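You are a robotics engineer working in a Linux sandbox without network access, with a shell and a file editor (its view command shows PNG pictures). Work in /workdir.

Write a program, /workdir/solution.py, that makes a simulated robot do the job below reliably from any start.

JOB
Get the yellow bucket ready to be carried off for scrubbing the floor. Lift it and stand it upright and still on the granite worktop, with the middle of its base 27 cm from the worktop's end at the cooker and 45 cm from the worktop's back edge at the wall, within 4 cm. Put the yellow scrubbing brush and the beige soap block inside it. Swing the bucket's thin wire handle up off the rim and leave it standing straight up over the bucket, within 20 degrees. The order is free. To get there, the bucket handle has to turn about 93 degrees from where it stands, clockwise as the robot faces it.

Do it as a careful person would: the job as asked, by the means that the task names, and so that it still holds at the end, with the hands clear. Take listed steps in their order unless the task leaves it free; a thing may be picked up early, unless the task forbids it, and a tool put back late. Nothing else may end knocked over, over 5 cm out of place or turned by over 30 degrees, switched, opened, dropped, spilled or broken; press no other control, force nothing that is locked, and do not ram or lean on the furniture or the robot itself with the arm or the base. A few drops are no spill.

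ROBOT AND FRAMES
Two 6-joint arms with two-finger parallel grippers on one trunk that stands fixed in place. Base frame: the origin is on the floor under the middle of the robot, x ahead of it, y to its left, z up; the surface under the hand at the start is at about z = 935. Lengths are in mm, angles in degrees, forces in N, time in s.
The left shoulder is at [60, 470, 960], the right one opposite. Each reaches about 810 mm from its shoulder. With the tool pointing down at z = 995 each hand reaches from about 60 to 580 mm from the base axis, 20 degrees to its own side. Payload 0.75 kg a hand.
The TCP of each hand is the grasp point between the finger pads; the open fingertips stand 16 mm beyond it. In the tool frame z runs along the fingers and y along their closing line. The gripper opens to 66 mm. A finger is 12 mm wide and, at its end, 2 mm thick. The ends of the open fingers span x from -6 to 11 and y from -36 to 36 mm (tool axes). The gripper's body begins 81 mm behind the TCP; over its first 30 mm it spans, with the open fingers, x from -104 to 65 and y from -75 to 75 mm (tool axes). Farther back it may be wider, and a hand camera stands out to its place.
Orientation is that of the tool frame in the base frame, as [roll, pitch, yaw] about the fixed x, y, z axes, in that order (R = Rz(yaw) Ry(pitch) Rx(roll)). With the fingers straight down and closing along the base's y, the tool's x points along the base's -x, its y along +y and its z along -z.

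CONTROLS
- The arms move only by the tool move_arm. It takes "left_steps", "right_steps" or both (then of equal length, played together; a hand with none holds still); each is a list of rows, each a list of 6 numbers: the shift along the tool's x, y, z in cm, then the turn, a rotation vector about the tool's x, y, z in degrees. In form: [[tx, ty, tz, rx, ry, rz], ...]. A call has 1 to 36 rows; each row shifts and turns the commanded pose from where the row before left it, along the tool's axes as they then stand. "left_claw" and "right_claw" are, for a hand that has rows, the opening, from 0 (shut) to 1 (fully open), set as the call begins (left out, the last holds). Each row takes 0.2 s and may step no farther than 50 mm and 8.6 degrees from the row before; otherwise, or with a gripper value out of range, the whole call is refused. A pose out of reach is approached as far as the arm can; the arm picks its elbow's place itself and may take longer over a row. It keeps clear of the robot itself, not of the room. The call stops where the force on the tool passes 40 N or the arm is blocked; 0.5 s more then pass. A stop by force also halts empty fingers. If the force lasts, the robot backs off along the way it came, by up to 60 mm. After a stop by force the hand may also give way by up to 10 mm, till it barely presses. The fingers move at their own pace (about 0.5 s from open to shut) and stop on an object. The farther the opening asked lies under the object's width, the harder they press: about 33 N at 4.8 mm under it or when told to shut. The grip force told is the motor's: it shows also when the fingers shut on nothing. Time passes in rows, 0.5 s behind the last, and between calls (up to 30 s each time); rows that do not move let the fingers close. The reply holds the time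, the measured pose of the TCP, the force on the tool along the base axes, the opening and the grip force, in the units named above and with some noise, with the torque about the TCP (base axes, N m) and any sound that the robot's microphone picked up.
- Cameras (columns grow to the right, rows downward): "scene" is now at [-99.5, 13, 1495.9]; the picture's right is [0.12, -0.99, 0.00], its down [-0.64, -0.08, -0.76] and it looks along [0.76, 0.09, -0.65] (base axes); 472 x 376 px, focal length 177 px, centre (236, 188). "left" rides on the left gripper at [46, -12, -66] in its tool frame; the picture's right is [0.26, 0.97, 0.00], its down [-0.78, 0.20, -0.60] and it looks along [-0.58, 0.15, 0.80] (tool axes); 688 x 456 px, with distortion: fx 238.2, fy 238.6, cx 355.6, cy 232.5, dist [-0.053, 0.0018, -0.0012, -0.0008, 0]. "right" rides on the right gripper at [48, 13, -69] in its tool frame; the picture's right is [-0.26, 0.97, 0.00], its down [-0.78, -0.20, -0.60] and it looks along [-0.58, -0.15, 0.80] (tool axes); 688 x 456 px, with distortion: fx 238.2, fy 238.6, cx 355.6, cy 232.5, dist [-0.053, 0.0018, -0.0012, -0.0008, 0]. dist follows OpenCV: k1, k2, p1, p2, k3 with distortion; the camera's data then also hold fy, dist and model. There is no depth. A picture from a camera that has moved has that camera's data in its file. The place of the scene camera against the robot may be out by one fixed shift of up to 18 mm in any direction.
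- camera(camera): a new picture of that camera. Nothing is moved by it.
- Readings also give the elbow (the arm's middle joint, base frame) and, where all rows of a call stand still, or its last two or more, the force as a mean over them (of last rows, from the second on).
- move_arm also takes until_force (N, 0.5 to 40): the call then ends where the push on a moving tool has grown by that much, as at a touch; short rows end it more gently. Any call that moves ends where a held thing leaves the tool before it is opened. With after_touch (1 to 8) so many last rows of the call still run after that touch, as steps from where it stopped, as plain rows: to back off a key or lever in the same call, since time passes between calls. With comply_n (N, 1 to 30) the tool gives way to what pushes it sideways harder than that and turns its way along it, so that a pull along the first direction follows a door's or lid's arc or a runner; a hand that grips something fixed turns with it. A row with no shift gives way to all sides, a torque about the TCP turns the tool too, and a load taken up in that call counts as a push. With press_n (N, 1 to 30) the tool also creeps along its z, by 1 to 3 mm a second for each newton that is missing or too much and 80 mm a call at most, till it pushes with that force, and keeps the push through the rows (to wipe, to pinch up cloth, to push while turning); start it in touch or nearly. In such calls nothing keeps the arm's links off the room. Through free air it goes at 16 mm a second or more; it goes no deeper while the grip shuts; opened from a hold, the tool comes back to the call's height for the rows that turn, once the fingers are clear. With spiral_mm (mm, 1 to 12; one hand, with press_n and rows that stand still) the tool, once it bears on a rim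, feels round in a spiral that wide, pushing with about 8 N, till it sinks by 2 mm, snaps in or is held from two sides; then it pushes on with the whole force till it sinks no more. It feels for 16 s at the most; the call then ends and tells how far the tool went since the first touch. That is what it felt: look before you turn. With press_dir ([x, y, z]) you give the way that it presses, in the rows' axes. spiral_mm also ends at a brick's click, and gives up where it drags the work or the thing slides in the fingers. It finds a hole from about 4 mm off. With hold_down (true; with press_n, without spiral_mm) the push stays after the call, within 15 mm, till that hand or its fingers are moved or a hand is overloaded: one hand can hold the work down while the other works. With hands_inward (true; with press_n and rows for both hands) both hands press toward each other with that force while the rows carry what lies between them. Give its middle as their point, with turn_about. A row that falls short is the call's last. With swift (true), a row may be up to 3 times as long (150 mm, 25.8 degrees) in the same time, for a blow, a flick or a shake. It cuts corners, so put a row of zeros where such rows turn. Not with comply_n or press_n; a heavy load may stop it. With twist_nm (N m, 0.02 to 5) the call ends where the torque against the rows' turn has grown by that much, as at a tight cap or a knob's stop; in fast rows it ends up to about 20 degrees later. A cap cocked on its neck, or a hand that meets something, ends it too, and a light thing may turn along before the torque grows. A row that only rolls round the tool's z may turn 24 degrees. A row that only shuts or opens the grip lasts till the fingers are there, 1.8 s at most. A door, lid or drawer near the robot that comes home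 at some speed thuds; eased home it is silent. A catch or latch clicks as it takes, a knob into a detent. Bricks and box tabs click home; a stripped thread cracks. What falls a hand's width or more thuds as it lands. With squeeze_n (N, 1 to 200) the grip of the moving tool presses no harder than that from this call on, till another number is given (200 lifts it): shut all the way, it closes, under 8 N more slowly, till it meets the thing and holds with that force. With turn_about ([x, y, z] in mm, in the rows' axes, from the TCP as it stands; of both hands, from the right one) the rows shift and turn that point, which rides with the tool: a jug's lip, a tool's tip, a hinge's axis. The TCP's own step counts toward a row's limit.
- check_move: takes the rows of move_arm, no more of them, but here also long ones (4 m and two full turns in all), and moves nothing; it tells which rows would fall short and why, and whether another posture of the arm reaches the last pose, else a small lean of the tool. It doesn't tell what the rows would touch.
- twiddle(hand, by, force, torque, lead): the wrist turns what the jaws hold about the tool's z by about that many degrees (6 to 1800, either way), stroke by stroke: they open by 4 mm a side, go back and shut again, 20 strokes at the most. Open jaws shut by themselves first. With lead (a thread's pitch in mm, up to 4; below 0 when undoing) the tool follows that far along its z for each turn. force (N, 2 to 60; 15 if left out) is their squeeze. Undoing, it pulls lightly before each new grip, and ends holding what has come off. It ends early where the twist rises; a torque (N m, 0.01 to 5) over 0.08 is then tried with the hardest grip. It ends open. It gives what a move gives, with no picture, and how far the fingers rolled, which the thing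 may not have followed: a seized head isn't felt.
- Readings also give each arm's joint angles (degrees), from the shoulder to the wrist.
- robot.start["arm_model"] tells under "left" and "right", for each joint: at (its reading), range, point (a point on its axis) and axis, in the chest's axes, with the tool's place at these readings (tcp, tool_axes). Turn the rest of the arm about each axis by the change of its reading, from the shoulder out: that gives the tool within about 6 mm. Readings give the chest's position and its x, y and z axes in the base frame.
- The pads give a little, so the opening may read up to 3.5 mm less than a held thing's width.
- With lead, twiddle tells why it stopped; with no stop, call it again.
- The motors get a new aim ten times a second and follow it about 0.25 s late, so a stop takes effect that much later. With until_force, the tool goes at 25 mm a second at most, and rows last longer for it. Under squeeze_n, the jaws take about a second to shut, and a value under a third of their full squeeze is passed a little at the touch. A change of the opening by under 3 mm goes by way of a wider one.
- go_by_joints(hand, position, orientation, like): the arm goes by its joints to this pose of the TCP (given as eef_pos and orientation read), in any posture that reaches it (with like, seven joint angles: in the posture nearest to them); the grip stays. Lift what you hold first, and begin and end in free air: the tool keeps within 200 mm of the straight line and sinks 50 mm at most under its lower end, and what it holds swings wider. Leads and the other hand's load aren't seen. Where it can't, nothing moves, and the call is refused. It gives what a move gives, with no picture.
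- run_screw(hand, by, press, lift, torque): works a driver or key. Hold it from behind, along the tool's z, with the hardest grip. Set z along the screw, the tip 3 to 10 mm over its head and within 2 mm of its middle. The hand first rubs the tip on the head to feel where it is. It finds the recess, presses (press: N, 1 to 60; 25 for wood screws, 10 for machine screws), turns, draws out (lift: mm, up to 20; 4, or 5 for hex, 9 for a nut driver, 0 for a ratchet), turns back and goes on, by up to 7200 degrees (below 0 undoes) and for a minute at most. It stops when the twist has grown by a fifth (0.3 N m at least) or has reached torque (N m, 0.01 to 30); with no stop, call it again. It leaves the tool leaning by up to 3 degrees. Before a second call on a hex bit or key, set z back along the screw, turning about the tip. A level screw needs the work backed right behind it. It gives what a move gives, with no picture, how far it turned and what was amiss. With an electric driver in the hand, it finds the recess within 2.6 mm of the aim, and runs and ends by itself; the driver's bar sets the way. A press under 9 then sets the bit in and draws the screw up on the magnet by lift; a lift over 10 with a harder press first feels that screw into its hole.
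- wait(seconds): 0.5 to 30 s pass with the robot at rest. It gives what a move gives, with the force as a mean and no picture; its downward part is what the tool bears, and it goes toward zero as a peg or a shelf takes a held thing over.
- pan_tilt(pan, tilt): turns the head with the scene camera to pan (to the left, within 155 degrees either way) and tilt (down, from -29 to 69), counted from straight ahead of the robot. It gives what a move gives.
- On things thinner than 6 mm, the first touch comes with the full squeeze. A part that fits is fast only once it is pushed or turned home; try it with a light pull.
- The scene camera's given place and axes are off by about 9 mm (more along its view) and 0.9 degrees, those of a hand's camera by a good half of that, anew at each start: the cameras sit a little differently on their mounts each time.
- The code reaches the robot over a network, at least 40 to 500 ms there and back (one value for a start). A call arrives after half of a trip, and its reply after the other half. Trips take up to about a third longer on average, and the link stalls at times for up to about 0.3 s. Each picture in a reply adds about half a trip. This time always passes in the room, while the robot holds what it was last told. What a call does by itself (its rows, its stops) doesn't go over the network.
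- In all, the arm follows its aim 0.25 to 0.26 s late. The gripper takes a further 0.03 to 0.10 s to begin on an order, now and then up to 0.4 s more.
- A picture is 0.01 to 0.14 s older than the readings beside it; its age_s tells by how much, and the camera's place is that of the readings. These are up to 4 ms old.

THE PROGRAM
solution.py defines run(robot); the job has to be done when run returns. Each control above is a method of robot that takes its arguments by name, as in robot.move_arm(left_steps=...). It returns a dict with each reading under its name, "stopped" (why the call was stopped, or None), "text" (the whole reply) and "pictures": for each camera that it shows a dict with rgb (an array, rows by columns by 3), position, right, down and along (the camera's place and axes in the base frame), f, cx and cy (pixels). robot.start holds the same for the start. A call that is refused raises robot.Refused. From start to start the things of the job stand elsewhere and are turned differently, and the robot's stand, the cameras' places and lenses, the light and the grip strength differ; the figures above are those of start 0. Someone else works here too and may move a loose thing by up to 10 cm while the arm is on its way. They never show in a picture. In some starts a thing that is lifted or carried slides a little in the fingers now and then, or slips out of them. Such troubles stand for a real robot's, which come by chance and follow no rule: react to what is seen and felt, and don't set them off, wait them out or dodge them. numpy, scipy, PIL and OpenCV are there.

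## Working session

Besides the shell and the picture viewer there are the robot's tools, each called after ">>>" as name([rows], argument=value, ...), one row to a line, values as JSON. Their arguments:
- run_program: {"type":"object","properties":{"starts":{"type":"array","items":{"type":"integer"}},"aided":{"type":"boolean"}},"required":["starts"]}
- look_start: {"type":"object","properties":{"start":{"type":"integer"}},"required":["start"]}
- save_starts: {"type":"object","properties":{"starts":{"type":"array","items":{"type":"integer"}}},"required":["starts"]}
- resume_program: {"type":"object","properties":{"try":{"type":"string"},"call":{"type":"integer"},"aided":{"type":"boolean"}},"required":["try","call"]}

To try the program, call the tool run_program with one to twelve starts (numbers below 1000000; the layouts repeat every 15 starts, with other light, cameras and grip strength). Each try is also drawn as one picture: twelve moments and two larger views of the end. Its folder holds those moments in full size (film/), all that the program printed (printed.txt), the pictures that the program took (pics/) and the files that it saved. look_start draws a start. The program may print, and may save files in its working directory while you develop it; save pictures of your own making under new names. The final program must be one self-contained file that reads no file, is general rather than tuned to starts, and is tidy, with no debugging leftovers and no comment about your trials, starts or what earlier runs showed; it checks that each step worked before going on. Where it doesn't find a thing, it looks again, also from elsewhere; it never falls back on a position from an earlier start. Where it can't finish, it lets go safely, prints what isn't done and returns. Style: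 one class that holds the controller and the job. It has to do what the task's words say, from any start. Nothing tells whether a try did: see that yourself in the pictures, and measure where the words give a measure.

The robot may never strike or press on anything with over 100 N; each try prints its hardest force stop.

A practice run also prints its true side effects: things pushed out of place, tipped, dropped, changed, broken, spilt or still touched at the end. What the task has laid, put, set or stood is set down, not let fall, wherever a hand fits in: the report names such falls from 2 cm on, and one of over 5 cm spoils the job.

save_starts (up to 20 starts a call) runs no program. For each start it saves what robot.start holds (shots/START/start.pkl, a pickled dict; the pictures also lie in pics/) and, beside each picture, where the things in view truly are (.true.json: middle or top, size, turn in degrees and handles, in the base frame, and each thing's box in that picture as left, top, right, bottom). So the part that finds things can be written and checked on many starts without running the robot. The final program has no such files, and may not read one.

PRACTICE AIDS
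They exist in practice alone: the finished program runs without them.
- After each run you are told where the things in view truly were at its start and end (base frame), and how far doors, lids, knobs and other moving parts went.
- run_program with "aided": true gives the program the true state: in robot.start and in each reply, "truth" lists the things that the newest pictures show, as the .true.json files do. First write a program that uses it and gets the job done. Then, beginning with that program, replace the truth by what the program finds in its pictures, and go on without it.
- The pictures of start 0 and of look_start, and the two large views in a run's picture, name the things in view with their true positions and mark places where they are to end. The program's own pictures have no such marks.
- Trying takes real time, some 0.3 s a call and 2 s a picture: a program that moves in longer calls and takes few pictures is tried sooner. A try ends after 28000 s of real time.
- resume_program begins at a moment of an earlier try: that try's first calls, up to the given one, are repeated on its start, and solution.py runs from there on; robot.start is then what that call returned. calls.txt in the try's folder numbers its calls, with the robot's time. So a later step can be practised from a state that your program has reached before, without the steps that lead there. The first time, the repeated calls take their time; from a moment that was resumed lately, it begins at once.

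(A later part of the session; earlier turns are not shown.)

```bash
cd /workdir/dev && wc -l main.py && ls && ls ../runs | tail -20
```

```text
1317 main.py
a1.py
a2.py
a3.py
a4.py
a5.py
a6.py
b1.py
b2.py
build.sh
c1.py
c2.py
c3.py
c4.py
c5.py
c6.py
c7.py
c8.py
c9.py
cam.py
cen.py
devtools.py
dv.py
dv2.py
e1.py
e2.py
e3.py
e4.py
e5.py
e6.py
ed.py
fl.py
fl2.py
fl3.py
force1.py
force_ajar.py
force_fall.py
force_tip.py
g1.py
g2.py
g3.py
h1.py
h2.py
harness.py
hs.py
hs2.py
hs3.py
hs4.py
hs5.py
k1.py
k2.py
k3.py
k4.py
k5.py
k6.py
k7.py
k8.py
k9.py
lib0.py
main.py
main_v1.py
main_v2.py
main_v3.py
main_v4.py
main_v5.py
main_v6.py
main_v7.py
main_v8.py
main_v9.py
mont.py
motion.py
p1.py
p2.py
p3.py
peek.py
res.py
s2.py
s3.py
s4.py
sim.py
simx.py
sv.py
sv2.py
sv3.py
sv4.py
sv5.py
sv6.py
sv7.py
svs.sh
tail.sh
tf.sh
tr.sh
vision.py
x1.py
027_start4500
027_start4501
027_start4502
027_start4503
027_start4504
027_start4505
027_start4506
027_start4507
028_start4501
029_start4501
030_start4501
031_start4501
032_start3032
032_start3036
032_start3044
032_start4501
033_start3032
033_start3044
033_start3046
033_start3051
```

```bash
cd /workdir/dev && sed -n 1,480p main.py
```

```text
"""Puts the soap and the brush in the bucket, raises its handle and stands it at its place on the worktop.

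The empty bucket is first carried by its rim to where the left hand can reach its floor, with the handle
turned towards that hand. It is loaded there, the handle is swung up, and it is carried to its place by it.
A step that does not work out raises RuntimeError; the job then looks again and goes on from what it sees.

Lengths are in mm and angles in degrees. A pose is a position and a matrix of tool axes. A thing's x holds the
middle of its base, its turn, and the unread tilt of the hand whose camera saw it.
"""
import contextlib
import itertools
import math
from types import SimpleNamespace

import cv2
import numpy as np
from scipy.spatial.transform import Rotation

UP = np.array([0.0, 0.0, 1.0])
SHOULDER = {"left": np.array([60.0, 470.0, 960.0]), "right": np.array([60.0, -470.0, 960.0])}
UPPER_ARM, FOREARM, HAND, ELBOW_KINK = 305.9, 300.0, 199.7, 11.31
LEAST_ANGLES = np.array([-170.0, -60.0, 28.0, -100.0, 12.0, -165.0])
MOST_ANGLES = np.array([170.0, 170.0, 165.0, 100.0, 119.0, 165.0])
FINGERTIP, FULLY_OPEN = 16.0, 66.0

TABLE, WORKTOP_DEPTH, WORKTOP_THICKNESS = 949.0, 615.0, 30.0
FROM_END, FROM_BACK, PLACE_TOLERANCE = 270.0, 450.0, 40.0

FLOOR, PIVOT, RIM = 3.0, 196.0, 212.0
HANDLE_RADIUS, GRIP_RADIUS = 117.0, 7.0
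HANDLE_AT_REST, HANDLE_HOOKED, HANDLE_PINCHED = 93.0, 58.0, 45.0
AROUND = np.arange(0.0, 360.0, 3.0)
LIFT, DROOP, SPRING_BACK, CLEAR_OF_HANDLE = 35.0, 8.0, 8.0, 130.0
GENTLY, FIRMLY = 4.0, 200.0
HEAD_TURNS = [(0.0, 40.0), (18.0, 45.0), (-15.0, 35.0), (5.0, 30.0)]
MOST_STEPS = 24


# Geometry

def unit(v):
    return np.asarray(v, float) / np.linalg.norm(v)


def way_to(azimuth):
    return np.array([math.cos(math.radians(azimuth)), math.sin(math.radians(azimuth)), 0.0])


def azimuth_of(v):
    return math.degrees(math.atan2(v[1], v[0]))


def apart(a, b):
    return math.hypot(a[0] - b[0], a[1] - b[1])


def at_height(place, height):
    return np.array([place[0], place[1], height])


def wrap(angle, period=360.0):
    return (angle + period / 2) % period - period / 2


def rot_y(angle):
    c, s = math.cos(math.radians(angle)), math.sin(math.radians(angle))
    return np.array([[c, 0.0, s], [0.0, 1.0, 0.0], [-s, 0.0, c]])


def rot_z(angle):
    c, s = math.cos(math.radians(angle)), math.sin(math.radians(angle))
    return np.array([[c, -s, 0.0], [s, c, 0.0], [0.0, 0.0, 1.0]])


def rot_vector(degrees):
    return cv2.Rodrigues(np.radians(np.asarray(degrees, float)))[0]


def turn_of(matrix):
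    return Rotation.from_matrix(matrix).as_rotvec(degrees=True)


def tool(heading, lean, sideways=0.0):
    """Tool axes with the fingers down, leaning towards a heading and to its left, and closing across it."""
    return rot_vector(way_to(heading) * sideways) @ rot_z(heading) @ rot_y(180.0 - lean)


def tool_from(fingers, closing):
    z = unit(fingers)
    y = unit(closing - z * (z @ closing))
    return np.column_stack([np.cross(y, z), y, z])


def backed(pose, distance):
    return pose[0] - distance * pose[1][:, 2], pose[1]


def raised(pose, height):
    return pose[0] + height * UP, pose[1]


def carried(pose, centre, shift, turn):
    """Where a pose gets to along with a thing that is shifted, and turned about its centre."""
    return centre + shift + rot_z(turn) @ (pose[0] - centre), rot_z(turn) @ pose[1]


def between(start, way, step, turn):
    """The poses along straight lines from start through way, at most step mm and turn degrees apart."""
    poses, (p0, r0) = [], start
    for p1, r1 in way:
        swing = turn_of(r0.T @ r1)
        count = max(1, math.ceil(max(np.linalg.norm(p1 - p0) / step, np.linalg.norm(swing) / turn)))
        poses += [(p0 + (p1 - p0) * k / count, r0 @ rot_vector(swing * k / count)) for k in range(1, count + 1)]
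        p0, r0 = p1, r1
    return poses


# The arm

def joints_for(hand, position, axes):
    """Waist, shoulder, elbow, forearm roll, wrist pitch and spin; the arm is stretched for a pose out of reach."""
    x, y, z = position - HAND * axes[:, 2] - SHOULDER[hand]
    span = min(max(math.sqrt(x * x + y * y + z * z), 50.0), UPPER_ARM + FOREARM - 0.01)
    waist = math.degrees(math.atan2(y, x))
    line = math.atan2(math.hypot(x, y), z)
    upper = math.degrees(line - math.acos((UPPER_ARM ** 2 + span ** 2 - FOREARM ** 2) / (2 * UPPER_ARM * span)))
    fore = math.degrees(line + math.acos((FOREARM ** 2 + span ** 2 - UPPER_ARM ** 2) / (2 * FOREARM * span)))
    m = (rot_z(waist) @ rot_y(fore)).T @ axes
    wrist = [math.atan2(m[1, 2], m[0, 2]), math.acos(max(-1.0, min(1.0, m[2, 2]))), math.atan2(m[2, 1], -m[2, 0])]
    return np.array([waist, upper - ELBOW_KINK, fore - upper + ELBOW_KINK, *np.degrees(wrist)])


def pose_for(hand, q):
    upper, fore = rot_z(q[0]) @ rot_y(q[1] + ELBOW_KINK), rot_z(q[0]) @ rot_y(q[1] + q[2])
    axes = fore @ rot_z(q[3]) @ rot_y(q[4]) @ rot_z(q[5])
    return SHOULDER[hand] + UPPER_ARM * upper[:, 2] + FOREARM * fore[:, 2] + HAND * axes[:, 2], axes


def ease(hand, *poses):
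    """How far, in degrees, a run of poses keeps from the joints' limits, the stretched arm and the straight wrist."""
    least, spin = 99.0, None
    for pose in poses:
        q = joints_for(hand, *pose)
        if spin is not None and abs(q[5] - spin) > 180.0:
            return -99.0
        spin = q[5]
        least = min(least, (q - LEAST_ANGLES).min(), (MOST_ANGLES - q).min())
    return least


def detours(hand, pose):
    """Joint angles by way of which the arm may leave or near a pose: above it, nearer, folded up or swung aside."""
    q = joints_for(hand, *pose)
    inward = -way_to(q[0])
    shifts = (110.0 * UP, 240.0 * UP + 50.0 * inward, 20.0 * UP + 170.0 * inward, -110.0 * pose[1][:, 2])
    shifted = [(pose[0] + shift, pose[1]) for shift in shifts]
    postures = ((5.0, 45.0, 0.0, 85.0), (-35.0, 115.0, 0.0, 80.0), (-35.0, 85.0, 0.0, 85.0))
    aside = q - [np.clip(q[0], -14.0, 14.0), 16.0, 0.0, 0.0, 0.0, 0.0]
    return ([joints_for(hand, *other) for other in shifted if ease(hand, other) > -2.0]
            + [np.r_[q[0], posture, q[5]] for posture in postures] + [aside])


def hand_points(opening):
    """Points on the hand's outer edges in tool axes: fingers, body, camera and sensor block."""
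    w = opening / 2
    chains = [[(6, w, 16), (25, w + 25, -45), (25, w + 42, -81), (30, 50, -115), (25, 25, -200)],
              [(-4, w, 16), (-22, w + 25, -45), (-22, w + 42, -81), (-30, 50, -115), (-25, 25, -200)],
              [(63, 0, -76), (63, 25, -76), (63, 25, -111), (30, 25, -150)],
              [(-30, 21, -81), (-104, 21, -88), (-104, 21, -135), (-30, 21, -150)]]
    half = np.vstack([np.linspace(a, b, 5) for chain in chains for a, b in zip(chain, chain[1:])])
    return np.vstack([half, half * [1, -1, 1]])


def arm_points(hand, pose, points):
    """Points given in tool axes, and the forearm's underside, in the base frame."""
    q = joints_for(hand, *pose)
    forearm = rot_z(q[0]) @ rot_y(q[1] + q[2])
    underside = np.linspace((24.0, 0.0, 0.0), (32.0, 0.0, -200.0), 12) @ forearm.T - HAND * pose[1][:, 2]
    return np.vstack([points @ pose[1].T, underside]) + pose[0]


# Shapes of the things, as convex parts standing on z = 0

def ring(radius, height, count=48):
    angle = np.arange(count) * 2 * np.pi / count
    return np.column_stack([radius * np.cos(angle), radius * np.sin(angle), np.full(count, float(height))])


def prism(half_outline, low, high, bevel):
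    """A plate, mirrored about the x axis, with its top and bottom edges bevelled."""
    full = np.vstack([half_outline, np.array(half_outline) * [1, -1]])
    small = full * (1.0 - bevel / np.abs(full).max(0))
    levels = ((small, low), (full, low + bevel), (full, high - bevel), (small, high))
    return np.vstack([np.insert(points, 2, z, axis=1) for points, z in levels])


def block_parts(length, width, height):
    x, y = length / 2, width / 2
    return [prism([(-x, y - 2.5), (-x + 2.5, y), (x - 2.5, y), (x, y - 2.5)], 0.0, height, 2.5)]


def brush_parts():
    """The plate and the loop to hold it by; the nose points along x."""
    edge = [(-80.5, 15), (-76.5, 21.5), (-70.5, 23.5), (41, 31.2), (57, 25.5), (78, 8), (81.5, 3)]
    ball = np.vstack([ring(math.cos(a), math.sin(a), 8) for a in np.radians([-75, -35, 0, 35, 75])])
    oval = ball[:, [0, 2, 1]] * [8, 13, 8]
    loop = [oval + [x, 0, z] for x, z in ((58.5, 35), (47.5, 66), (36, 76), (-53.5, 76), (-64, 68), (-63.5, 35))]
    return [prism(edge, 24.6, 37.4, 2.8)] + [np.vstack(pair) for pair in zip(loop, loop[1:])]


def bristle_ends():
    return np.array([(-76, 22, 0), (-76, -22, 0), (41, 30, 0), (41, -30, 0), (76, 0, 0)], float)


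def bucket_parts():
    """Wall and lip; the spout points along -x and the handle rests along +x."""
    spout = 6.8 * np.exp(-((np.arange(96) * 3.75 - 180.0) / 12.0) ** 2)
    lip = [ring(radius + spout, height, 96) for radius, height in ((108.4, 204.3), (108.4, 210), (106.4, 212))]
    return [np.vstack([ring(77.4, 0), ring(80.4, 4), ring(105, 205)]), np.vstack(lip)]


def grip_parts(angle):
    """The handle's white grip, on a bucket as above, with the handle at an angle from upright."""
    rings = np.vstack([ring(radius, end, 16) for radius, end in ((5.5, -30), (7, -28.5), (7, 28.5), (5.5, 30))])
    return [(rings[:, [0, 2, 1]] + HANDLE_RADIUS * UP) @ rot_y(angle).T + PIVOT * UP]


def finger_parts(opening, whole=False):
    """The two fingers in tool axes: their pointed halves, or with whole also their backs."""
    def section(x0, x1, y0, y1, z):
        return np.array([[x, opening / 2 + y, z] for x in (x0, x1) for y in (y0, y1)], float)

    parts = [np.vstack([section(-3.4, 6.8, 0.3, 1.2, 16), section(-21.6, 18.9, 4.8, 23.3, -40)])]
    if whole:
        back = [section(-22, 23, 4, 27, -38), section(-26, 30, 4, 34, -46), section(-26, 30, 4, 42, -60)]
        parts.append(np.vstack(back))
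    return parts + [part * [1, -1, 1] for part in parts]


def gap_in_bucket(centre, points):
    """How far points that are meant to be in or over the bucket keep from its wall and rim."""
    x, y, z = (points - centre[:3]).T
    return np.maximum(75.6 + 0.127 * np.minimum(z, RIM) - np.hypot(x, y), z - RIM).min()


def rim_pose(centre, side, lean, flip, cant, droop=0.0):
    """Pinching the rim at an azimuth, the fingers leaning along the wall and canted out of it, more so for a droop."""
    wall = rot_z(side) @ rot_y(7.0 + cant + droop)
    fingers = wall @ [0.0, math.sin(math.radians(lean)), -math.cos(math.radians(lean))]
    point = centre[:3] + (RIM - 4.0) * UP + 104.5 * way_to(side) + 14.0 * fingers
    return point, tool_from(fingers, flip * wall[:, 0])


def handle_pose(bucket, style, angle, depth=24.0, below=0.0):
    """The jaws round the handle's grip, which lies depth from their tips and below their middle.

    The style is how far the fingers point aside, and which of them is the upper one."""
    (skew, flip), side = style, rot_z(bucket[3])
    grip = bucket[:3] + PIVOT * UP + HANDLE_RADIUS * side @ rot_y(angle)[:, 2]
    frame = side @ rot_y(np.interp(angle, [0.0, 45.0, 72.0], [80.0, 65.0, 50.0])) @ rot_vector([skew, 0.0, 0.0])
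    fingers, upper = -frame[:, 2], -frame[:, 0]
    return grip + (depth - FINGERTIP) * fingers + below * upper, tool_from(fingers, flip * upper)


def hook_poses(bucket, style):
    """The lower finger gets under the resting handle's grip and lifts it clear of the rim."""
    on_pad = FULLY_OPEN / 2 - GRIP_RADIUS
    lifting = [handle_pose(bucket, style, angle, max(52.0 - angle / 1.8, 11.0), on_pad)
               for angle in np.linspace(HANDLE_AT_REST, HANDLE_HOOKED, 6)]
    return [handle_pose(bucket, style, HANDLE_AT_REST, 0.0, on_pad - 13.0)] + lifting


def arc_poses(bucket, style):
    """The jaws go with the handle's grip from where it leans towards them to where it stands."""
    shares = np.linspace(0.0, 1.0, 7)
    return [handle_pose(bucket, style, HANDLE_PINCHED * (1.0 - share), 21.0, -2.0 * share) for share in shares]


# Pictures

def view_of(picture, by_hand):
    u, _, vt = np.linalg.svd(np.column_stack([picture["right"], picture["down"], picture["along"]]))
    rgb, eye = np.asarray(picture["rgb"], np.float32), np.array(picture["position"], float)
    return SimpleNamespace(
        rgb=rgb, by_hand=by_hand, eye=eye, tcp=eye, axes=u @ vt, free=np.ones(rgb.shape[:2], np.float32),
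        focal=np.array([picture["f"], picture.get("fy", picture["f"])]),
        centre=np.array([picture["cx"], picture["cy"]]), dist=np.array(picture.get("dist", np.zeros(5)), float))


def project(view, points):
    local = (np.asarray(points, float) - view.eye) @ view.axes
    depth = np.maximum(local[..., 2], 0.4 * np.linalg.norm(local[..., :2], axis=-1) + 1e-6)
    x, y = local[..., 0] / depth, local[..., 1] / depth
    k1, k2, p1, p2, k3 = view.dist
    r2 = x * x + y * y
    radial = 1 + r2 * (k1 + r2 * (k2 + r2 * k3))
    bent = [x * radial + 2 * p1 * x * y + p2 * (r2 + 2 * x * x), y * radial + p1 * (r2 + 2 * y * y) + 2 * p2 * x * y]
    return np.stack(bent, -1) * view.focal + view.centre


def sample(image, pixels):
    """The image's values at a grid of pixels; 0 beyond its borders."""
    columns, rows = (np.ascontiguousarray(pixels[..., axis], np.float32) for axis in (0, 1))
    return cv2.remap(image, columns, rows, cv2.INTER_LINEAR)


def covered(view, parts, margin):
    """The pixels that convex parts in front of the camera cover, widened by a margin."""
    mask = np.zeros(view.free.shape, np.uint8)
    for part in parts:
        sight = part - view.eye
        if np.any(sight @ view.axes[:, 2] > 0.37 * np.linalg.norm(sight, axis=1)):
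            cv2.fillConvexPoly(mask, cv2.convexHull(project(view, part).round().astype(np.int32)), 1)
    return cv2.dilate(mask, np.ones((2 * margin + 1,) * 2))


def as_seen(view, parts, x):
    """Parts set at x[:3] and turned by x[3], as they look to a camera whose hand is tilted by x[4:6] unread."""
    turn, tilt = rot_z(x[3]), rot_vector([x[4], x[5], 0.0])
    return [(part @ turn.T + x[:3] - view.tcp) @ tilt + view.tcp for part in parts]


def granite_samples(view):
    x, y = np.meshgrid(np.arange(360.0, 680.0, 8), np.arange(-150.0, 560.0, 8))
    pixels = project(view, np.dstack([x, y, np.full_like(x, TABLE)]))
    colours = sample(cv2.GaussianBlur(view.rgb, (0, 0), 1.5), pixels).reshape(-1, 3)
    red, green, blue = colours.T
    return colours[(green > 60) & (blue > 0.6 * green) & (blue < 0.95 * green) & (red < 1.3 * green)]


def tint(view, granite):
    """Adds each pixel's brightness, redness and blueness, all 1 on the granite, and its warmth, 0 there."""
    rgb = cv2.GaussianBlur(view.rgb, (0, 0), 0.6) / np.float32(granite) + 0.03
    view.light, view.red, view.blue = rgb[..., 1], rgb[..., 0] / rgb[..., 1], rgb[..., 2] / rgb[..., 1]
    view.warmth = view.light * (1.0 - view.blue) + 0.15 * (np.minimum(view.light, 1.0) - 1.0)


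def all_of(*margins):
    """A score for each pixel: +1 where all margins are well above 0, -1 where one is well below."""
    return np.clip(np.minimum.reduce(margins), -1.0, 1.0)


def yellow_score(view):
    yellow = np.maximum((0.56 - view.blue) / 0.15, (view.warmth - 0.4) / 0.12)
    return all_of(yellow, (1.30 - 0.12 * view.blue - view.red) / 0.04, (view.light - 0.33) / 0.12)


def beige_score(view):
    return all_of((view.warmth - 0.12) / 0.06, (0.54 - view.warmth) / 0.06, (1.22 - view.red) / 0.04)


def granite_score(view):
    light, red, blue = (cv2.GaussianBlur(image, (0, 0), 0.7) for image in (view.light, view.red, view.blue))
    return all_of((0.06 - np.abs(red - 1.0)) / 0.03, (0.16 - np.abs(blue - 0.98)) / 0.08, (light - 0.4) / 0.15)


def white_score(view):
    return all_of((view.blue - 0.65) / 0.15, (view.light - 0.4) / 0.15)


def finger_score(view):
    return all_of((0.45 - cv2.medianBlur(view.light * np.maximum(view.red, 1.0), 3)) / 0.2)


def outline(parts, eye, count):
    """Points on the silhouette of convex parts seen from eye: the two corners each lies between, and its share."""
    corners = np.vstack(parts) - eye
    along = unit((corners / np.linalg.norm(corners, axis=1)[:, None]).mean(0))
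    local = corners @ tool_from(along, np.cross(along, [0.31, 0.77, 0.56]))
    flat = local[:, :2] / np.maximum(local[:, 2:], 1.0)
    firsts = np.cumsum([0] + [len(part) for part in parts])
    hulls = [a + cv2.convexHull(flat[a:b].astype(np.float32), returnPoints=False).ravel()
             for a, b in zip(firsts, firsts[1:])]
    sight = local / np.linalg.norm(local, axis=1)[:, None]
    runs = [np.r_[0, np.cumsum(np.linalg.norm(sight[np.roll(h, -1)] - sight[h], axis=1))] for h in hulls]
    gap = sum(run[-1] for run in runs) / count
    found = []
    for hull, run in zip(hulls, runs):
        at = np.interp(np.arange(gap / 2, run[-1], gap), run, np.arange(len(run)))
        a, b, share = hull[at.astype(int)], np.roll(hull, -1)[at.astype(int)], at % 1.0
        point = local[a] + (local[b] - local[a]) * share[:, None]
        point = point[:, :2] / np.maximum(point[:, 2:], 1.0)
        free = np.ones(len(a), bool)
        for other in hulls:
            if other is not hull:
                edge, to = flat[np.roll(other, -1)] - flat[other], point[:, None] - flat[other]
                free &= (edge[:, 0] * to[..., 1] - edge[:, 1] * to[..., 0]).min(1) < 0
        found.append((a[free], b[free], share[free]))
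    return [np.concatenate(column) for column in zip(*found)]


def find_edges(score, pixels, normals, reach, band):
    """Along each normal, the offset at which the score steps from +1 to -1 (else nan), and whether it is in view."""
    steps = np.arange(-reach - band, reach + band + 1.0)
    profile = sample(score, pixels[:, None] + normals[:, None] * steps[:, None])
    total = np.cumsum(np.insert(profile, 0, 0.0, axis=1), axis=1)
    at = np.arange(band, len(steps) - band)
    inside, outside = (total[:, at] - total[:, at - band]) / band, (total[:, at + 1 + band] - total[:, at + 1]) / band
    strength, is_edge = inside - outside, (inside > 0.35) & (outside < -0.35)
    best = np.argmax(strength * is_edge - 0.4 * np.abs(steps[at]) / reach, axis=1)
    row, inner = np.arange(len(pixels)), np.clip(best, 1, len(at) - 2)
    low, mid, high = strength[row, inner - 1], strength[row, inner], strength[row, inner + 1]
    offset = steps[at][inner] + np.clip((high - low) / np.maximum(2 * (2 * mid - low - high), 1e-3), -1, 1)
    seen = (np.abs(profile[:, reach:reach + 2 * band + 1]) > 0.02).mean(1) > 0.8
    return np.where(is_edge[row, best], offset, np.nan), seen


def match_outline(view, score, parts, reach, count=300):
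    a, b, share = outline(parts, view.eye, count)
    corners = np.vstack(parts)
    edge = corners[b] - corners[a]
    points = corners[a] + edge * share[:, None]
    pixels = project(view, points)
    along = project(view, points + 0.2 * edge / np.linalg.norm(edge, axis=1)[:, None]) - pixels
    normals = along[:, ::-1] * [1, -1] / np.maximum(np.linalg.norm(along, axis=1), 1e-9)[:, None]
    offset, seen = find_edges(score, pixels, normals, reach, 4 if view.by_hand else 2)
    return SimpleNamespace(a=a, b=b, share=share, pixels=pixels, normals=normals, offset=offset, seen=seen)


def fit_outline(view, score, parts_at, guess, spread, reaches):
    """Fits the numbers x of a model so that the silhouette of parts_at(x) lies on the score's edges.

    The quality is the share of the outline in view that then matches, and less if little is in view."""
    guess, spread = np.array(guess, float), np.asarray(spread, float)
    x = guess.copy()
    grain = max(1.0, 0.9 * view.focal[0] / np.linalg.norm(np.vstack(parts_at(x)).mean(0) - view.eye))
    for reach in reaches:
        m = match_outline(view, score, parts_at(x), reach)
        ok = ~np.isnan(m.offset)
        if ok.sum() < 8:
            return SimpleNamespace(x=x, quality=0.0)
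        aim = (m.pixels[ok] * m.normals[ok]).sum(1) + m.offset[ok]

        def misses(values):
            corners = np.vstack(parts_at(values))
            a, b = corners[m.a[ok]], corners[m.b[ok]]
            return (project(view, a + (b - a) * m.share[ok, None]) * m.normals[ok]).sum(1) - aim

        miss = misses(x)
        slopes = np.column_stack([(misses(x + 0.05 * d) - miss) / 0.05 for d in np.eye(len(x))])
        change = np.zeros(len(x))
        for scale in np.maximum(np.array([0.8, 0.5, 0.3, 0.25]) * reach, grain):
            weight = 30.0 / max(ok.sum(), 30) / (scale ** 2 + (miss + slopes @ change) ** 2)
            normal = (slopes.T * weight) @ slopes + np.diag(spread ** -2.0)
            change = -np.linalg.solve(normal, slopes.T @ (weight * miss) + (x - guess) / spread ** 2)
        x = x + change
    m = match_outline(view, score, parts_at(x), 4)
    close = np.abs(m.offset) < 1.5 + grain
    matched = np.sum(1.0 - np.abs(m.offset[close]) / grain / 10.0)
    return SimpleNamespace(x=x, quality=matched / max((m.seen | close).sum(), 50))


def likely_places(view, score, parts, yaws, low, high, count):
    """The places and turns, within a box on the worktop, where the parts would cover most of the score."""
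    random, points = np.random.default_rng(0), []
    sizes = np.array([np.prod(np.sort(np.ptp(part, axis=0))[1:]) for part in parts])
    for part, share in zip(parts, sizes / sizes.sum()):
        a, b = part[random.integers(len(part), size=(2, math.ceil(60 * share)))]
        points.append(0.9 * (a + (b - a) * random.random((len(a), 1)) ** 3) + 0.1 * part.mean(0))
    grid = np.stack(np.meshgrid(np.arange(low[0], high[0], 10.0), np.arange(low[1], high[1], 10.0), [TABLE]), -1)
    grid, points = grid.reshape(-1, 3), np.vstack(points)
    cover = np.array([sample(score, project(view, grid[:, None] + points @ rot_z(yaw).T)).mean(1) for yaw in yaws])
    places = []
    while len(places) < count and cover.max() > 0.1:
        turn, spot = np.unravel_index(np.argmax(cover), cover.shape)
        places.append(np.array([*grid[spot], yaws[turn], 0.0, 0.0]))
        cover[np.ix_(np.abs(wrap(yaws - yaws[turn])) < 40.0, np.linalg.norm(grid - grid[spot], axis=1) < 50.0)] = 0.0
    return places


def sharpest_fall(view, image, grid, width):
    """In a grid of points whose columns cross an edge: by how much the image falls there, and in which column."""
    pixels = project(view, grid)
    seen = sample(view.free, pixels)
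    profile = (sample(image, pixels) * seen).sum(0) / np.maximum(seen.sum(0), 4.0)
    fall = np.convolve(profile, np.r_[-np.ones(width), 0.0, np.ones(width)] / width, "valid")
    return fall.max(), width + np.argmax(fall)


def granite_edge(view, axis, places, along, height):
```

```bash
cd /workdir/dev && sed -n 480,900p main.py
```

```text
def granite_edge(view, axis, places, along, height):
    """Going through places on one base axis, where the granite ends; judged over a stretch along the other axis."""
    x, y = np.meshgrid(places, along)[::1 - 2 * axis]
    fall, column = sharpest_fall(view, granite_score(view), np.dstack([x, y, np.full_like(x, height)]), 20)
    if fall < 0.6:
        raise RuntimeError("an edge of the worktop is not to be seen")
    return places[column]


def worktop_corner(view):
    """Where the worktop's front edge meets its end at the cooker.

    The front is found by colour, and then more exactly by the line, which may look askew, of the shade under it."""
    underside = TABLE - WORKTOP_THICKNESS
    front = granite_edge(view, 0, np.arange(520.0, 150.0, -2.0), np.arange(0.0, 520.0, 8.0), underside)
    end = granite_edge(view, 1, np.arange(0.0, -400.0, -2.0), front + np.arange(30.0, 500.0, 8.0), TABLE) - 3.0
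    x, aside = np.meshgrid(front + np.arange(50.0, -50.0, -1.0), np.arange(-240.0, 400.0, 4.0))
    grids = [np.dstack([x + skew * aside, end + FROM_END + aside, np.full_like(x, underside)])
             for skew in np.linspace(-0.04, 0.04, 17)]
    _, column = max(sharpest_fall(view, np.log(view.light), grid, 12) for grid in grids)
    return np.array([x[0, column] - 1.0, end, TABLE])


def floor_colours(view, x):
    """The logarithms of redness and brightness just over a bucket's floor; nan where that is hidden."""
    spots = np.array([ring(radius, 35.0) for radius in range(20, 70, 5)])
    points, mouth = as_seen(view, [spots, RIM * UP], np.r_[x[:3], 0.0, x[4:]])
    at_rim = points + (view.eye - points) * (mouth[2] - points[..., 2:]) / (view.eye[2] - points[..., 2:])
    pixels = project(view, points)
    seen = (np.linalg.norm(at_rim - mouth, axis=2) < 95.0) & (sample(view.free, pixels) > 0.9)
    colours = sample(cv2.GaussianBlur(np.log(np.dstack([view.red, view.light])), (0, 0), 1.5), pixels)
    return np.where(seen[..., None], colours, np.nan)


def floor_differs(before, after):
    """Whether something has come to lie on the floor between two looks, whatever their exposure."""
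    change = (after - before)[~np.isnan(after - before)].reshape(-1, 2)
    return len(change) > 0 and np.max(change.std(0) / [0.015, 0.06]) > 1.0


def handle_votes(view, x):
    """For each azimuth of AROUND, how well a handle resting there explains what shows against the bucket's wall."""
    heights = np.arange(152.0, 201.0, 1.5)
    points = np.array(as_seen(view, [ring(114.0, z, len(AROUND)) for z in heights], np.r_[x[:3], 0.0, x[4:]]))
    pixels = project(view, points)
    pale = sample(view.blue, pixels)
    wall = np.median(pale[heights < 172], axis=0)
    above = pale[heights > 174] - wall
    sight = view.eye - points[-1]
    facing = (ring(1.0, 0.0, len(AROUND)) * sight).sum(1) / np.linalg.norm(sight[:, :2], axis=1)
    seen = (facing > 0.55) & (sample(view.free, pixels).min(0) > 0.9) & (wall < 0.55)
    wire, grip = seen * all_of((above.max(0) - 0.07) / 0.05), seen * all_of((above.sum(0) - 5.5) / 1.5)
    off = np.abs(wrap(AROUND[:, None] - AROUND))
    return (off < 91.0) @ wire + (off < 14.0) @ grip


def handle_stands(view, earlier, x):
    """Whether a streak, where an upright handle has its grip, has grown brighter than what lies beside it.

    Earlier is the brightness of pictures with the handle down; shadows, being broad, do not count."""
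    axis = np.linspace((0.0, -28.0, HANDLE_RADIUS), (0.0, 28.0, HANDLE_RADIUS), 11)
    grips = project(view, as_seen(view, [axis @ rot_y(angle).T + PIVOT * UP for angle in range(-14, 15, 2)], x))
    across = unit((grips[:, -1] - grips[:, 0]).mean(0))[::-1] * [5.0, -5.0]
    streaks = []
    for light in earlier:
        on, *beside = (sample(np.log(view.light / light), grips + side * across) for side in (0, -1, 1))
        streaks.append(np.clip(on - np.max(beside, axis=0), -0.3, 0.3).mean(1).max())
    return np.median(streaks) > 0.11


class BucketJob:
    """The controller of the arms and cameras, what it has learnt of the worktop, and the job's steps."""

    def __init__(self, robot):
        self.robot = robot
        self.reading = robot.start
        self.home = {hand: self.pose(hand) for hand in SHOULDER}
        self.meant, self.told = dict(self.home), dict(self.home)  # where each hand is to be, and its command
        self.sense = {hand: np.zeros(6) for hand in SHOULDER}  # which way each joint last turned
        self.trim = {hand: np.zeros(6) for hand in SHOULDER}
        self.tilt = {hand: np.zeros(2) for hand in SHOULDER}
        self.load, self.held = [], None

        self.mount = {hand: SimpleNamespace(x=np.zeros(3), quality=0.0) for hand in SHOULDER}
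        self.head_turns = itertools.cycle(HEAD_TURNS)
        self.head_shift, self.mismatch = np.zeros(3), np.zeros(3)
        self.granite, self.earlier, self.edges = {}, [], []
        self.front = self.goal = self.surveyed = None  # the worktop's edge, the goal and the bucket, seen by the head

        self.bucket = SimpleNamespace(
            name="bucket", parts=bucket_parts(), score=yellow_score, spread=[30, 30, 5, 5, 3, 3], x=None)
        self.soap = SimpleNamespace(
            name="soap", parts=block_parts(85.0, 55.0, 38.0), feet=[], score=beige_score, period=180.0,
            spread=[20, 20, 3, 20, 1.2, 1.2], grasp=27.0, width=55.0, sideways=0.8, berth=0.0, x=None, floor=None)
        self.brush = SimpleNamespace(
            name="brush", parts=brush_parts(), feet=[bristle_ends()], score=yellow_score, period=360.0,
            spread=[20, 20, 2, 20, 0.6, 0.6], grasp=76.0, width=27.0, sideways=0.15, berth=0.0, x=None, floor=None)
        self.outside = [self.soap, self.brush]
        self.votes = np.zeros(len(AROUND))  # for the azimuth at which the handle rests
        self.handle_up, self.handle_missed = False, 0
        self.farthest, self.badly_placed = 600.0, False
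        self.setbacks, self.random = 0, np.random.default_rng(0)

    # Moving the arms

    def pose(self, hand):
        axes = Rotation.from_euler("xyz", self.reading[hand + "_orientation"], degrees=True).as_matrix()
        return np.array(self.reading[hand + "_eef_pos"], float), axes

    def opening(self, hand):
        return self.reading[hand + "_gripper_width"]

    def lead(self, hand, pose, q):
        """The pose to command so that the soft, sticking joints come to rest at the given one."""
        reach = apart(backed(pose, 100.0)[0], SHOULDER[hand]) / 500.0 - 0.8
        sag = np.array([0.0, 0.8 + 2.1 * reach, -0.05 - 1.1 * reach, 0.0, 0.23, 0.0])
        friction = np.array([0.14, 0.92 + 0.7 * reach, 0.48, 0.12, 0.23, 0.2])
        return pose_for(hand, q - sag + friction * self.sense[hand] + self.trim[hand])

    def play(self, hand, aims, opening=None, **options):
        """Sends commanded poses as rows."""
        rows, (p, r) = [], self.told[hand]
        for p1, r1 in between(self.told[hand], aims, 48.0, 8.3):
            rows.append([float(v) for v in (*(r.T @ (p1 - p) / 10.0), *turn_of(r.T @ r1))])
            p, r = p1, r1
        if opening is not None:
            options[hand + "_claw"] = float(min(opening / FULLY_OPEN, 1.0))
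        self.told[hand] = (p, r)
        for first in range(0, len(rows), 36):
            self.reading = self.robot.move_arm(**{hand + "_steps": rows[first:first + 36]}, **options)
            if self.reading["stopped"]:
                self.meant[hand] = self.told[hand] = self.pose(hand)
                self.trim[hand][:] = 0.0
                raise RuntimeError(self.reading["stopped"])

    def move(self, hand, *way, step=30.0, turn=7.0, within=None, **options):
        """Goes through the poses in straight lines; with within, settles that near the last one."""
        poses = between(self.meant[hand], way, step, turn)
        if ease(hand, *poses) < min(ease(hand, self.meant[hand]) - 2.0, -6.0):
            raise RuntimeError(f"the {hand} hand cannot reach there")
        aims, extreme = [], joints_for(hand, *self.meant[hand])
        for pose in poses:
            q = joints_for(hand, *pose)
            change = wrap(q - extreme)
            moved = (np.abs(change) > 0.15) | (change * self.sense[hand] > 0)
            self.sense[hand][moved] = np.sign(change[moved])
            extreme = np.where(moved, q, extreme)
            aims.append(self.lead(hand, pose, q))
        self.meant[hand] = way[-1]
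        self.play(hand, aims, **options)
        if within:
            self.settle(hand, within)

    def settle(self, hand, within):
        pose = self.meant[hand]
        goal = joints_for(hand, *pose)
        for _ in range(3):
            if not within < np.linalg.norm(self.pose(hand)[0] - pose[0]) < 15.0:
                return
            short = wrap(goal - joints_for(hand, *self.pose(hand)))
            off = np.abs(short) > np.array([0.06, 0.08, 0.12, 0.3, 0.25, 0.6])
            gain = np.where(short * self.sense[hand] < 0.0, 0.2, 0.8)
            self.sense[hand][off] = np.sign(short[off])
            self.trim[hand] = np.clip(self.trim[hand] + gain * short * off, -2.0, 2.0)
            self.play(hand, [self.lead(hand, pose, goal)] * 2)

    def release(self, hand, opening):
        self.play(hand, [self.told[hand]] * 4, opening, squeeze_n=FIRMLY)

    def pinch(self, hand, force=FIRMLY):
        """Shuts the fingers. Returns how far apart they stay."""
        self.play(hand, [self.told[hand]] * (4 if force == FIRMLY else 8), 0.0, squeeze_n=force)
        return self.opening(hand)

    def gaps(self, hand, poses, points, ignore=None):
        """For each pose, how far the forearm and points in tool axes keep from the worktop and the things on it."""
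        cloud = np.array([arm_points(hand, pose, points) for pose in poses])
        height = cloud[..., 2] - TABLE
        gaps = [height]
        for thing in self.outside:
            if thing is not ignore and thing is not self.held and thing.x is not None:
                size = np.abs(np.vstack(thing.parts)).max(0)
                gaps.append((np.abs((cloud - at_height(thing.x, TABLE)) @ rot_z(thing.x[3])) - size).max(2))
        if self.bucket.x is not None:
            radius = np.linalg.norm(cloud[..., :2] - self.bucket.x[:2], axis=2)
            top = PIVOT + HANDLE_RADIUS + GRIP_RADIUS if self.handle_up else RIM
            gaps.append(np.maximum(radius - np.minimum(81.0 + 0.19 * height, 122.0), height - top))
        return np.min(gaps, axis=(0, 2))

    def travel(self, hand, pose, opening=None):
        """Goes to a pose by the joints, along the shortest of some routes that keeps well clear of things."""
        if ease(hand, pose) < -6.0:
            raise RuntimeError(f"the {hand} hand cannot reach there")
        ends, points = (self.meant[hand], pose), np.vstack([hand_points(FULLY_OPEN), *self.load])
        room = self.gaps(hand, ends, points)
        stops = [[joints_for(hand, *end), *detours(hand, end)] for end in ends]

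        def leg(a, b):
            count = 2 + int(np.max(np.abs(b - a) / [3.0, 3.0, 3.5, 6.0, 6.0, 7.0]))
            poses = [pose_for(hand, q) for q in np.linspace(a, b, count)]
            places = np.array([place for place, _ in poses])
            wanted = np.min([gap + 0.15 * np.linalg.norm(places - end[0], axis=1) for gap, end in zip(room, ends)], 0)
            gaps = self.gaps(hand, poses, points)
            cost = count + 4.0 * max(np.max(np.minimum(wanted, 40.0) - gaps) - 3.0, 0.0)
            return SimpleNamespace(poses=poses[1:], cost=cost, gap=gaps.min())

        firsts, lasts = [leg(stops[0][0], q) for q in stops[0]], [leg(q, stops[1][0]) for q in stops[1]]
        routes = [(first, leg(a, b), last) for a, first in zip(stops[0], firsts) for b, last in zip(stops[1], lasts)]
        route = min(routes, key=lambda legs: sum(part.cost for part in legs))
        if min(part.gap for part in route) < min(room.min() - 8.0, 10.0):
            raise RuntimeError(f"the {hand} hand has no clear way there")
        self.trim[hand][:] = 0.0
        self.move(hand, *[pose for part in route for pose in part.poses], step=45.0, turn=8.0, opening=opening)

    def back_off(self, hand, distance, rise=0.0):
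        """Rises and draws the hand back along its fingers, as far as it can up to the distance."""
        for share in np.arange(1.0, 0.0, -0.1):
            risen = raised(self.meant[hand], rise * share)
            if ease(hand, risen, backed(risen, distance * share)) > -4.0:
                return self.move(hand, risen, backed(risen, distance * share), step=15.0)

    def go_home(self):
        for hand, pose in self.home.items():
            if np.linalg.norm(self.meant[hand][0] - pose[0]) > 5.0:
                self.travel(hand, pose)

    def levelled(self, hand, pose):
        """The pose to be read when the hand truly has the given one, by the tilt that its camera has shown."""
        return pose[0], rot_vector([*-self.tilt[hand], 0.0]) @ pose[1]

    def ease(self, hand, *poses):
        return ease(hand, *[self.levelled(hand, pose) for pose in poses])

    def whim(self):
        """A random addition to a plan's cost. It grows while a step keeps failing, so that other ways are tried."""
        return 2.0 * max(self.setbacks - 1, 0) * self.random.random()

    # Looking

    def look(self, camera):
        """A new view, its colours scaled by the granite's and the hands masked."""
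        view = view_of(self.robot.camera(camera=camera)["pictures"][camera], camera in SHOULDER)
        if not view.by_hand:
            view.eye = view.tcp = view.eye + self.head_shift
        samples = granite_samples(view)
        if len(samples) > max(len(self.granite.get(camera, [])), 250):
            self.granite[camera] = samples
        tint(view, np.median(self.granite.get(camera, self.granite["scene"]), axis=0))
        if view.by_hand:
            self.allow_for_hand(camera, view)
        else:
            points = np.vstack([hand_points(FULLY_OPEN), *self.load])
            view.free -= covered(view, [points @ axes.T + position for position, axes in self.meant.values()], 3)
        return view

    def allow_for_hand(self, hand, view):
        """Finds the camera's true place on the hand from the fingers, and masks them and what they hold."""
        view.tcp, axes = self.pose(hand)
        opening = self.opening(hand)

        def on_hand(parts):
            return [part @ axes.T + view.tcp for part in parts]

        if self.mount[hand].quality < 0.55 and opening > 45.0 and not self.load:
            fit = fit_outline(view, finger_score(view), lambda x: on_hand([part - x for part in finger_parts(opening)]),
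                              np.zeros(3), [6, 4, 6], (40, 24, 14, 8, 4))
            if fit.quality > max(self.mount[hand].quality, 0.35):
                self.mount[hand] = fit
        view.eye = view.eye + axes @ self.mount[hand].x
        dark = (view.light < 0.3) | (view.blue > 1.1) & (view.light < 0.8)
        fingers = cv2.dilate(covered(view, on_hand(finger_parts(opening, whole=True)), 12) & dark, np.ones((9, 9)))
        view.free = 1.0 - (fingers | covered(view, on_hand(self.load), 20)).astype(np.float32)

    def score(self, view, thing):
        """Which pixels have a thing's colour; 0 where a hand or the bucket is in the way."""
        score = thing.score(view) * view.free
        if thing is not self.bucket:
            score *= 1 - covered(view, as_seen(view, self.bucket.parts, self.bucket.x), 2)
        return score

    def fit(self, view, thing, guesses, height_doubt=1.0):
        """The best fit of a thing's outline to a picture, starting from each guess, or None."""
        if view.by_hand:
            spread, reaches = thing.spread, (40, 20, 10, 5, 3)
        else:
            spread = [30, 30, height_doubt, thing.spread[3], 0.01, 0.01]
            reaches = (16, 10, 5, 3, 2) if thing is self.bucket else (5, 3, 2)
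        score = self.score(view, thing)
        fits = [fit_outline(view, score, lambda x: as_seen(view, thing.parts, x), guess, spread, reaches)
                for guess in guesses]
        best = max(fits, key=lambda fit: fit.quality, default=None)
        enough = 0.38 if view.by_hand and thing is self.bucket else 0.45
        return best if best is not None and best.quality > enough else None

    def search(self, view, thing, low=(290.0, -300.0), high=(800.0, 650.0)):
        """Guesses at where a thing is, within a box on the worktop."""
        if thing is self.bucket:
            yaws, count = np.array([self.handle_side()[0]]), 1
        else:
            yaws, count = np.arange(0.0, thing.period, 20.0), 5
        return likely_places(view, self.score(view, thing), thing.parts, yaws, low, high, count)

    def handle_side(self):
        """The azimuth at which the handle rests, and how far that may be off."""
        weights = np.exp((self.votes - self.votes.max()) / 1.5)
        side = azimuth_of(weights @ ring(1.0, 0.0, len(AROUND)))
        return side, math.sqrt(weights @ wrap(AROUND - side) ** 2 / weights.sum())

    def note_handle(self, view):
        if not self.handle_up:
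            self.votes = 0.8 * self.votes + handle_votes(view, self.bucket.x)
        self.bucket.x[3] = self.handle_side()[0]

    def note_turn(self, turn):
        self.votes = np.roll(self.votes, round(turn / 3.0))

    def note_fall(self, view):
        """Notes that the handle lies on the rim again, on one side or the other."""
        side = self.handle_side()[0]
        self.handle_up, self.handle_missed = False, 0
        self.votes = np.maximum(self.votes, np.roll(self.votes, len(AROUND) // 2))
        self.note_handle(view)
        if abs(wrap(self.bucket.x[3] - side)) > 90.0:
            self.bucket.parts = [part @ rot_z(180.0) for part in self.bucket.parts]

    def find_bucket(self, view, height_doubt=1.0):
        found = self.fit(view, self.bucket, self.search(view, self.bucket), height_doubt)
        if found is None:
            raise RuntimeError("the bucket is not to be seen")
        return found.x[:3]

    def gauge_head(self, view):
        """Corrects the height of the head's camera by how large the bucket looks."""
        shift = (TABLE - self.find_bucket(view, 25.0)[2]) * UP
        self.head_shift += shift
        view.eye = view.tcp = view.eye + shift

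    def follow_bucket(self):
        """Looks from the head how far the bucket has moved, and moves what the hand knows of it along."""
        shift = at_height(self.find_bucket(self.look("scene")), TABLE) - self.surveyed
        self.surveyed = self.surveyed + shift
        self.bucket.x[:3] += shift
        return np.linalg.norm(shift)

    def survey(self):
        """Finds the bucket, its goal and the things outside it from the head, which turns if it misses something.

        The place of the head's camera is first corrected by where a hand's camera has seen the bucket."""
        if np.linalg.norm(self.mismatch) < 45.0:
            self.head_shift += 0.6 * self.mismatch
        self.mismatch = np.zeros(3)
        for _ in HEAD_TURNS:
            try:
                return self.take_in(self.look("scene"))
            except RuntimeError as trouble:
                print("Looking again:", trouble)
                pan, tilt = next(self.head_turns)
                self.reading, self.earlier, self.edges = self.robot.pan_tilt(pan=pan, tilt=tilt), [], []
        raise RuntimeError("the head does not see enough of the worktop")

    def take_in(self, view):
        """Notes all that one picture from the head shows."""
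        if not self.edges:
            self.gauge_head(view)
        self.surveyed = at_height(self.find_bucket(view), TABLE)
        self.bucket.x = np.r_[self.surveyed, self.handle_side()[0], 0.0, 0.0]
        if not self.handle_up:
            self.note_handle(view)
            self.earlier.append(view.light)
        elif self.handle_missed > 1 or self.earlier and not handle_stands(view, self.earlier, self.bucket.x):
            self.note_fall(view)
        view.free *= 1 - covered(view, as_seen(view, self.bucket.parts, self.bucket.x), 2)
        try:
            self.edges.append(worktop_corner(view) - self.head_shift)
        except RuntimeError:
            if not self.edges:
                raise
        corner = np.median(self.edges, axis=0) + self.head_shift
        self.front, self.goal = corner[0], corner + [WORKTOP_DEPTH - FROM_BACK, FROM_END, 0.0]
        for thing in self.outside:
            if thing is not self.held:
                found = self.fit(view, thing, self.search(view, thing, corner + [10.0, 0.0, 0.0]))
                thing.x = found and found.x

    def look_closer(self, hand, thing, all_round=False):
        """Refits a thing from the hand's camera. Returns how far it is from where it was thought to be."""
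        view, before = self.look(hand), thing.x
        guess = np.r_[before[:2], TABLE, before[3], self.tilt[hand]]
        if self.handle_up:
            view.free *= 1 - covered(view, as_seen(view, grip_parts(HANDLE_HOOKED), guess), 15)
        found = self.fit(view, thing, [guess])
        if all_round and (found is None or found.quality < 0.6):
            places = self.search(view, thing, before[:2] - 130.0, before[:2] + 130.0)
            other = self.fit(view, thing, [np.r_[place[:4], self.tilt[hand]] for place in places])
            if found is None or other is not None and other.quality > found.quality + 0.15:
                found = other
        if found is None:
            raise RuntimeError(f"the {thing.name} is not where it was")
        thing.x, self.tilt[hand] = found.x, found.x[4:]
        if thing is self.bucket:
            self.note_handle(view)
            thing.x[2] += 0.3 * (TABLE - thing.x[2])
            self.mismatch = at_height(thing.x, TABLE) - self.surveyed
            return apart(before, found.x)
        return apart(before, found.x) + 0.5 * abs(wrap(before[3] - found.x[3], 180.0))

    def close_in(self, hand, thing, aim, stops, opening):
        """Nears the pose that aim gives along the fingers, correcting it by a look at each stop."""
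        self.travel(hand, backed(self.levelled(hand, aim()), stops[0]), opening)
        if self.look_closer(hand, thing, all_round=True) > 55.0:
            raise RuntimeError(f"the {thing.name} has been moved")
        for last, stop in zip(stops, stops[1:]):
            pose = self.levelled(hand, aim())
            self.move(hand, backed(pose, last), backed(pose, stop), step=15.0, within=2.0)
            if self.look_closer(hand, thing) > max(15.0, 0.5 * stop):
                raise RuntimeError(f"the {thing.name} has been moved")

    # Bringing the bucket within reach

    def unfitness(self, spot):
        """How badly a spot suits the loading: too far for the left arm, or too near the things to be picked."""
```

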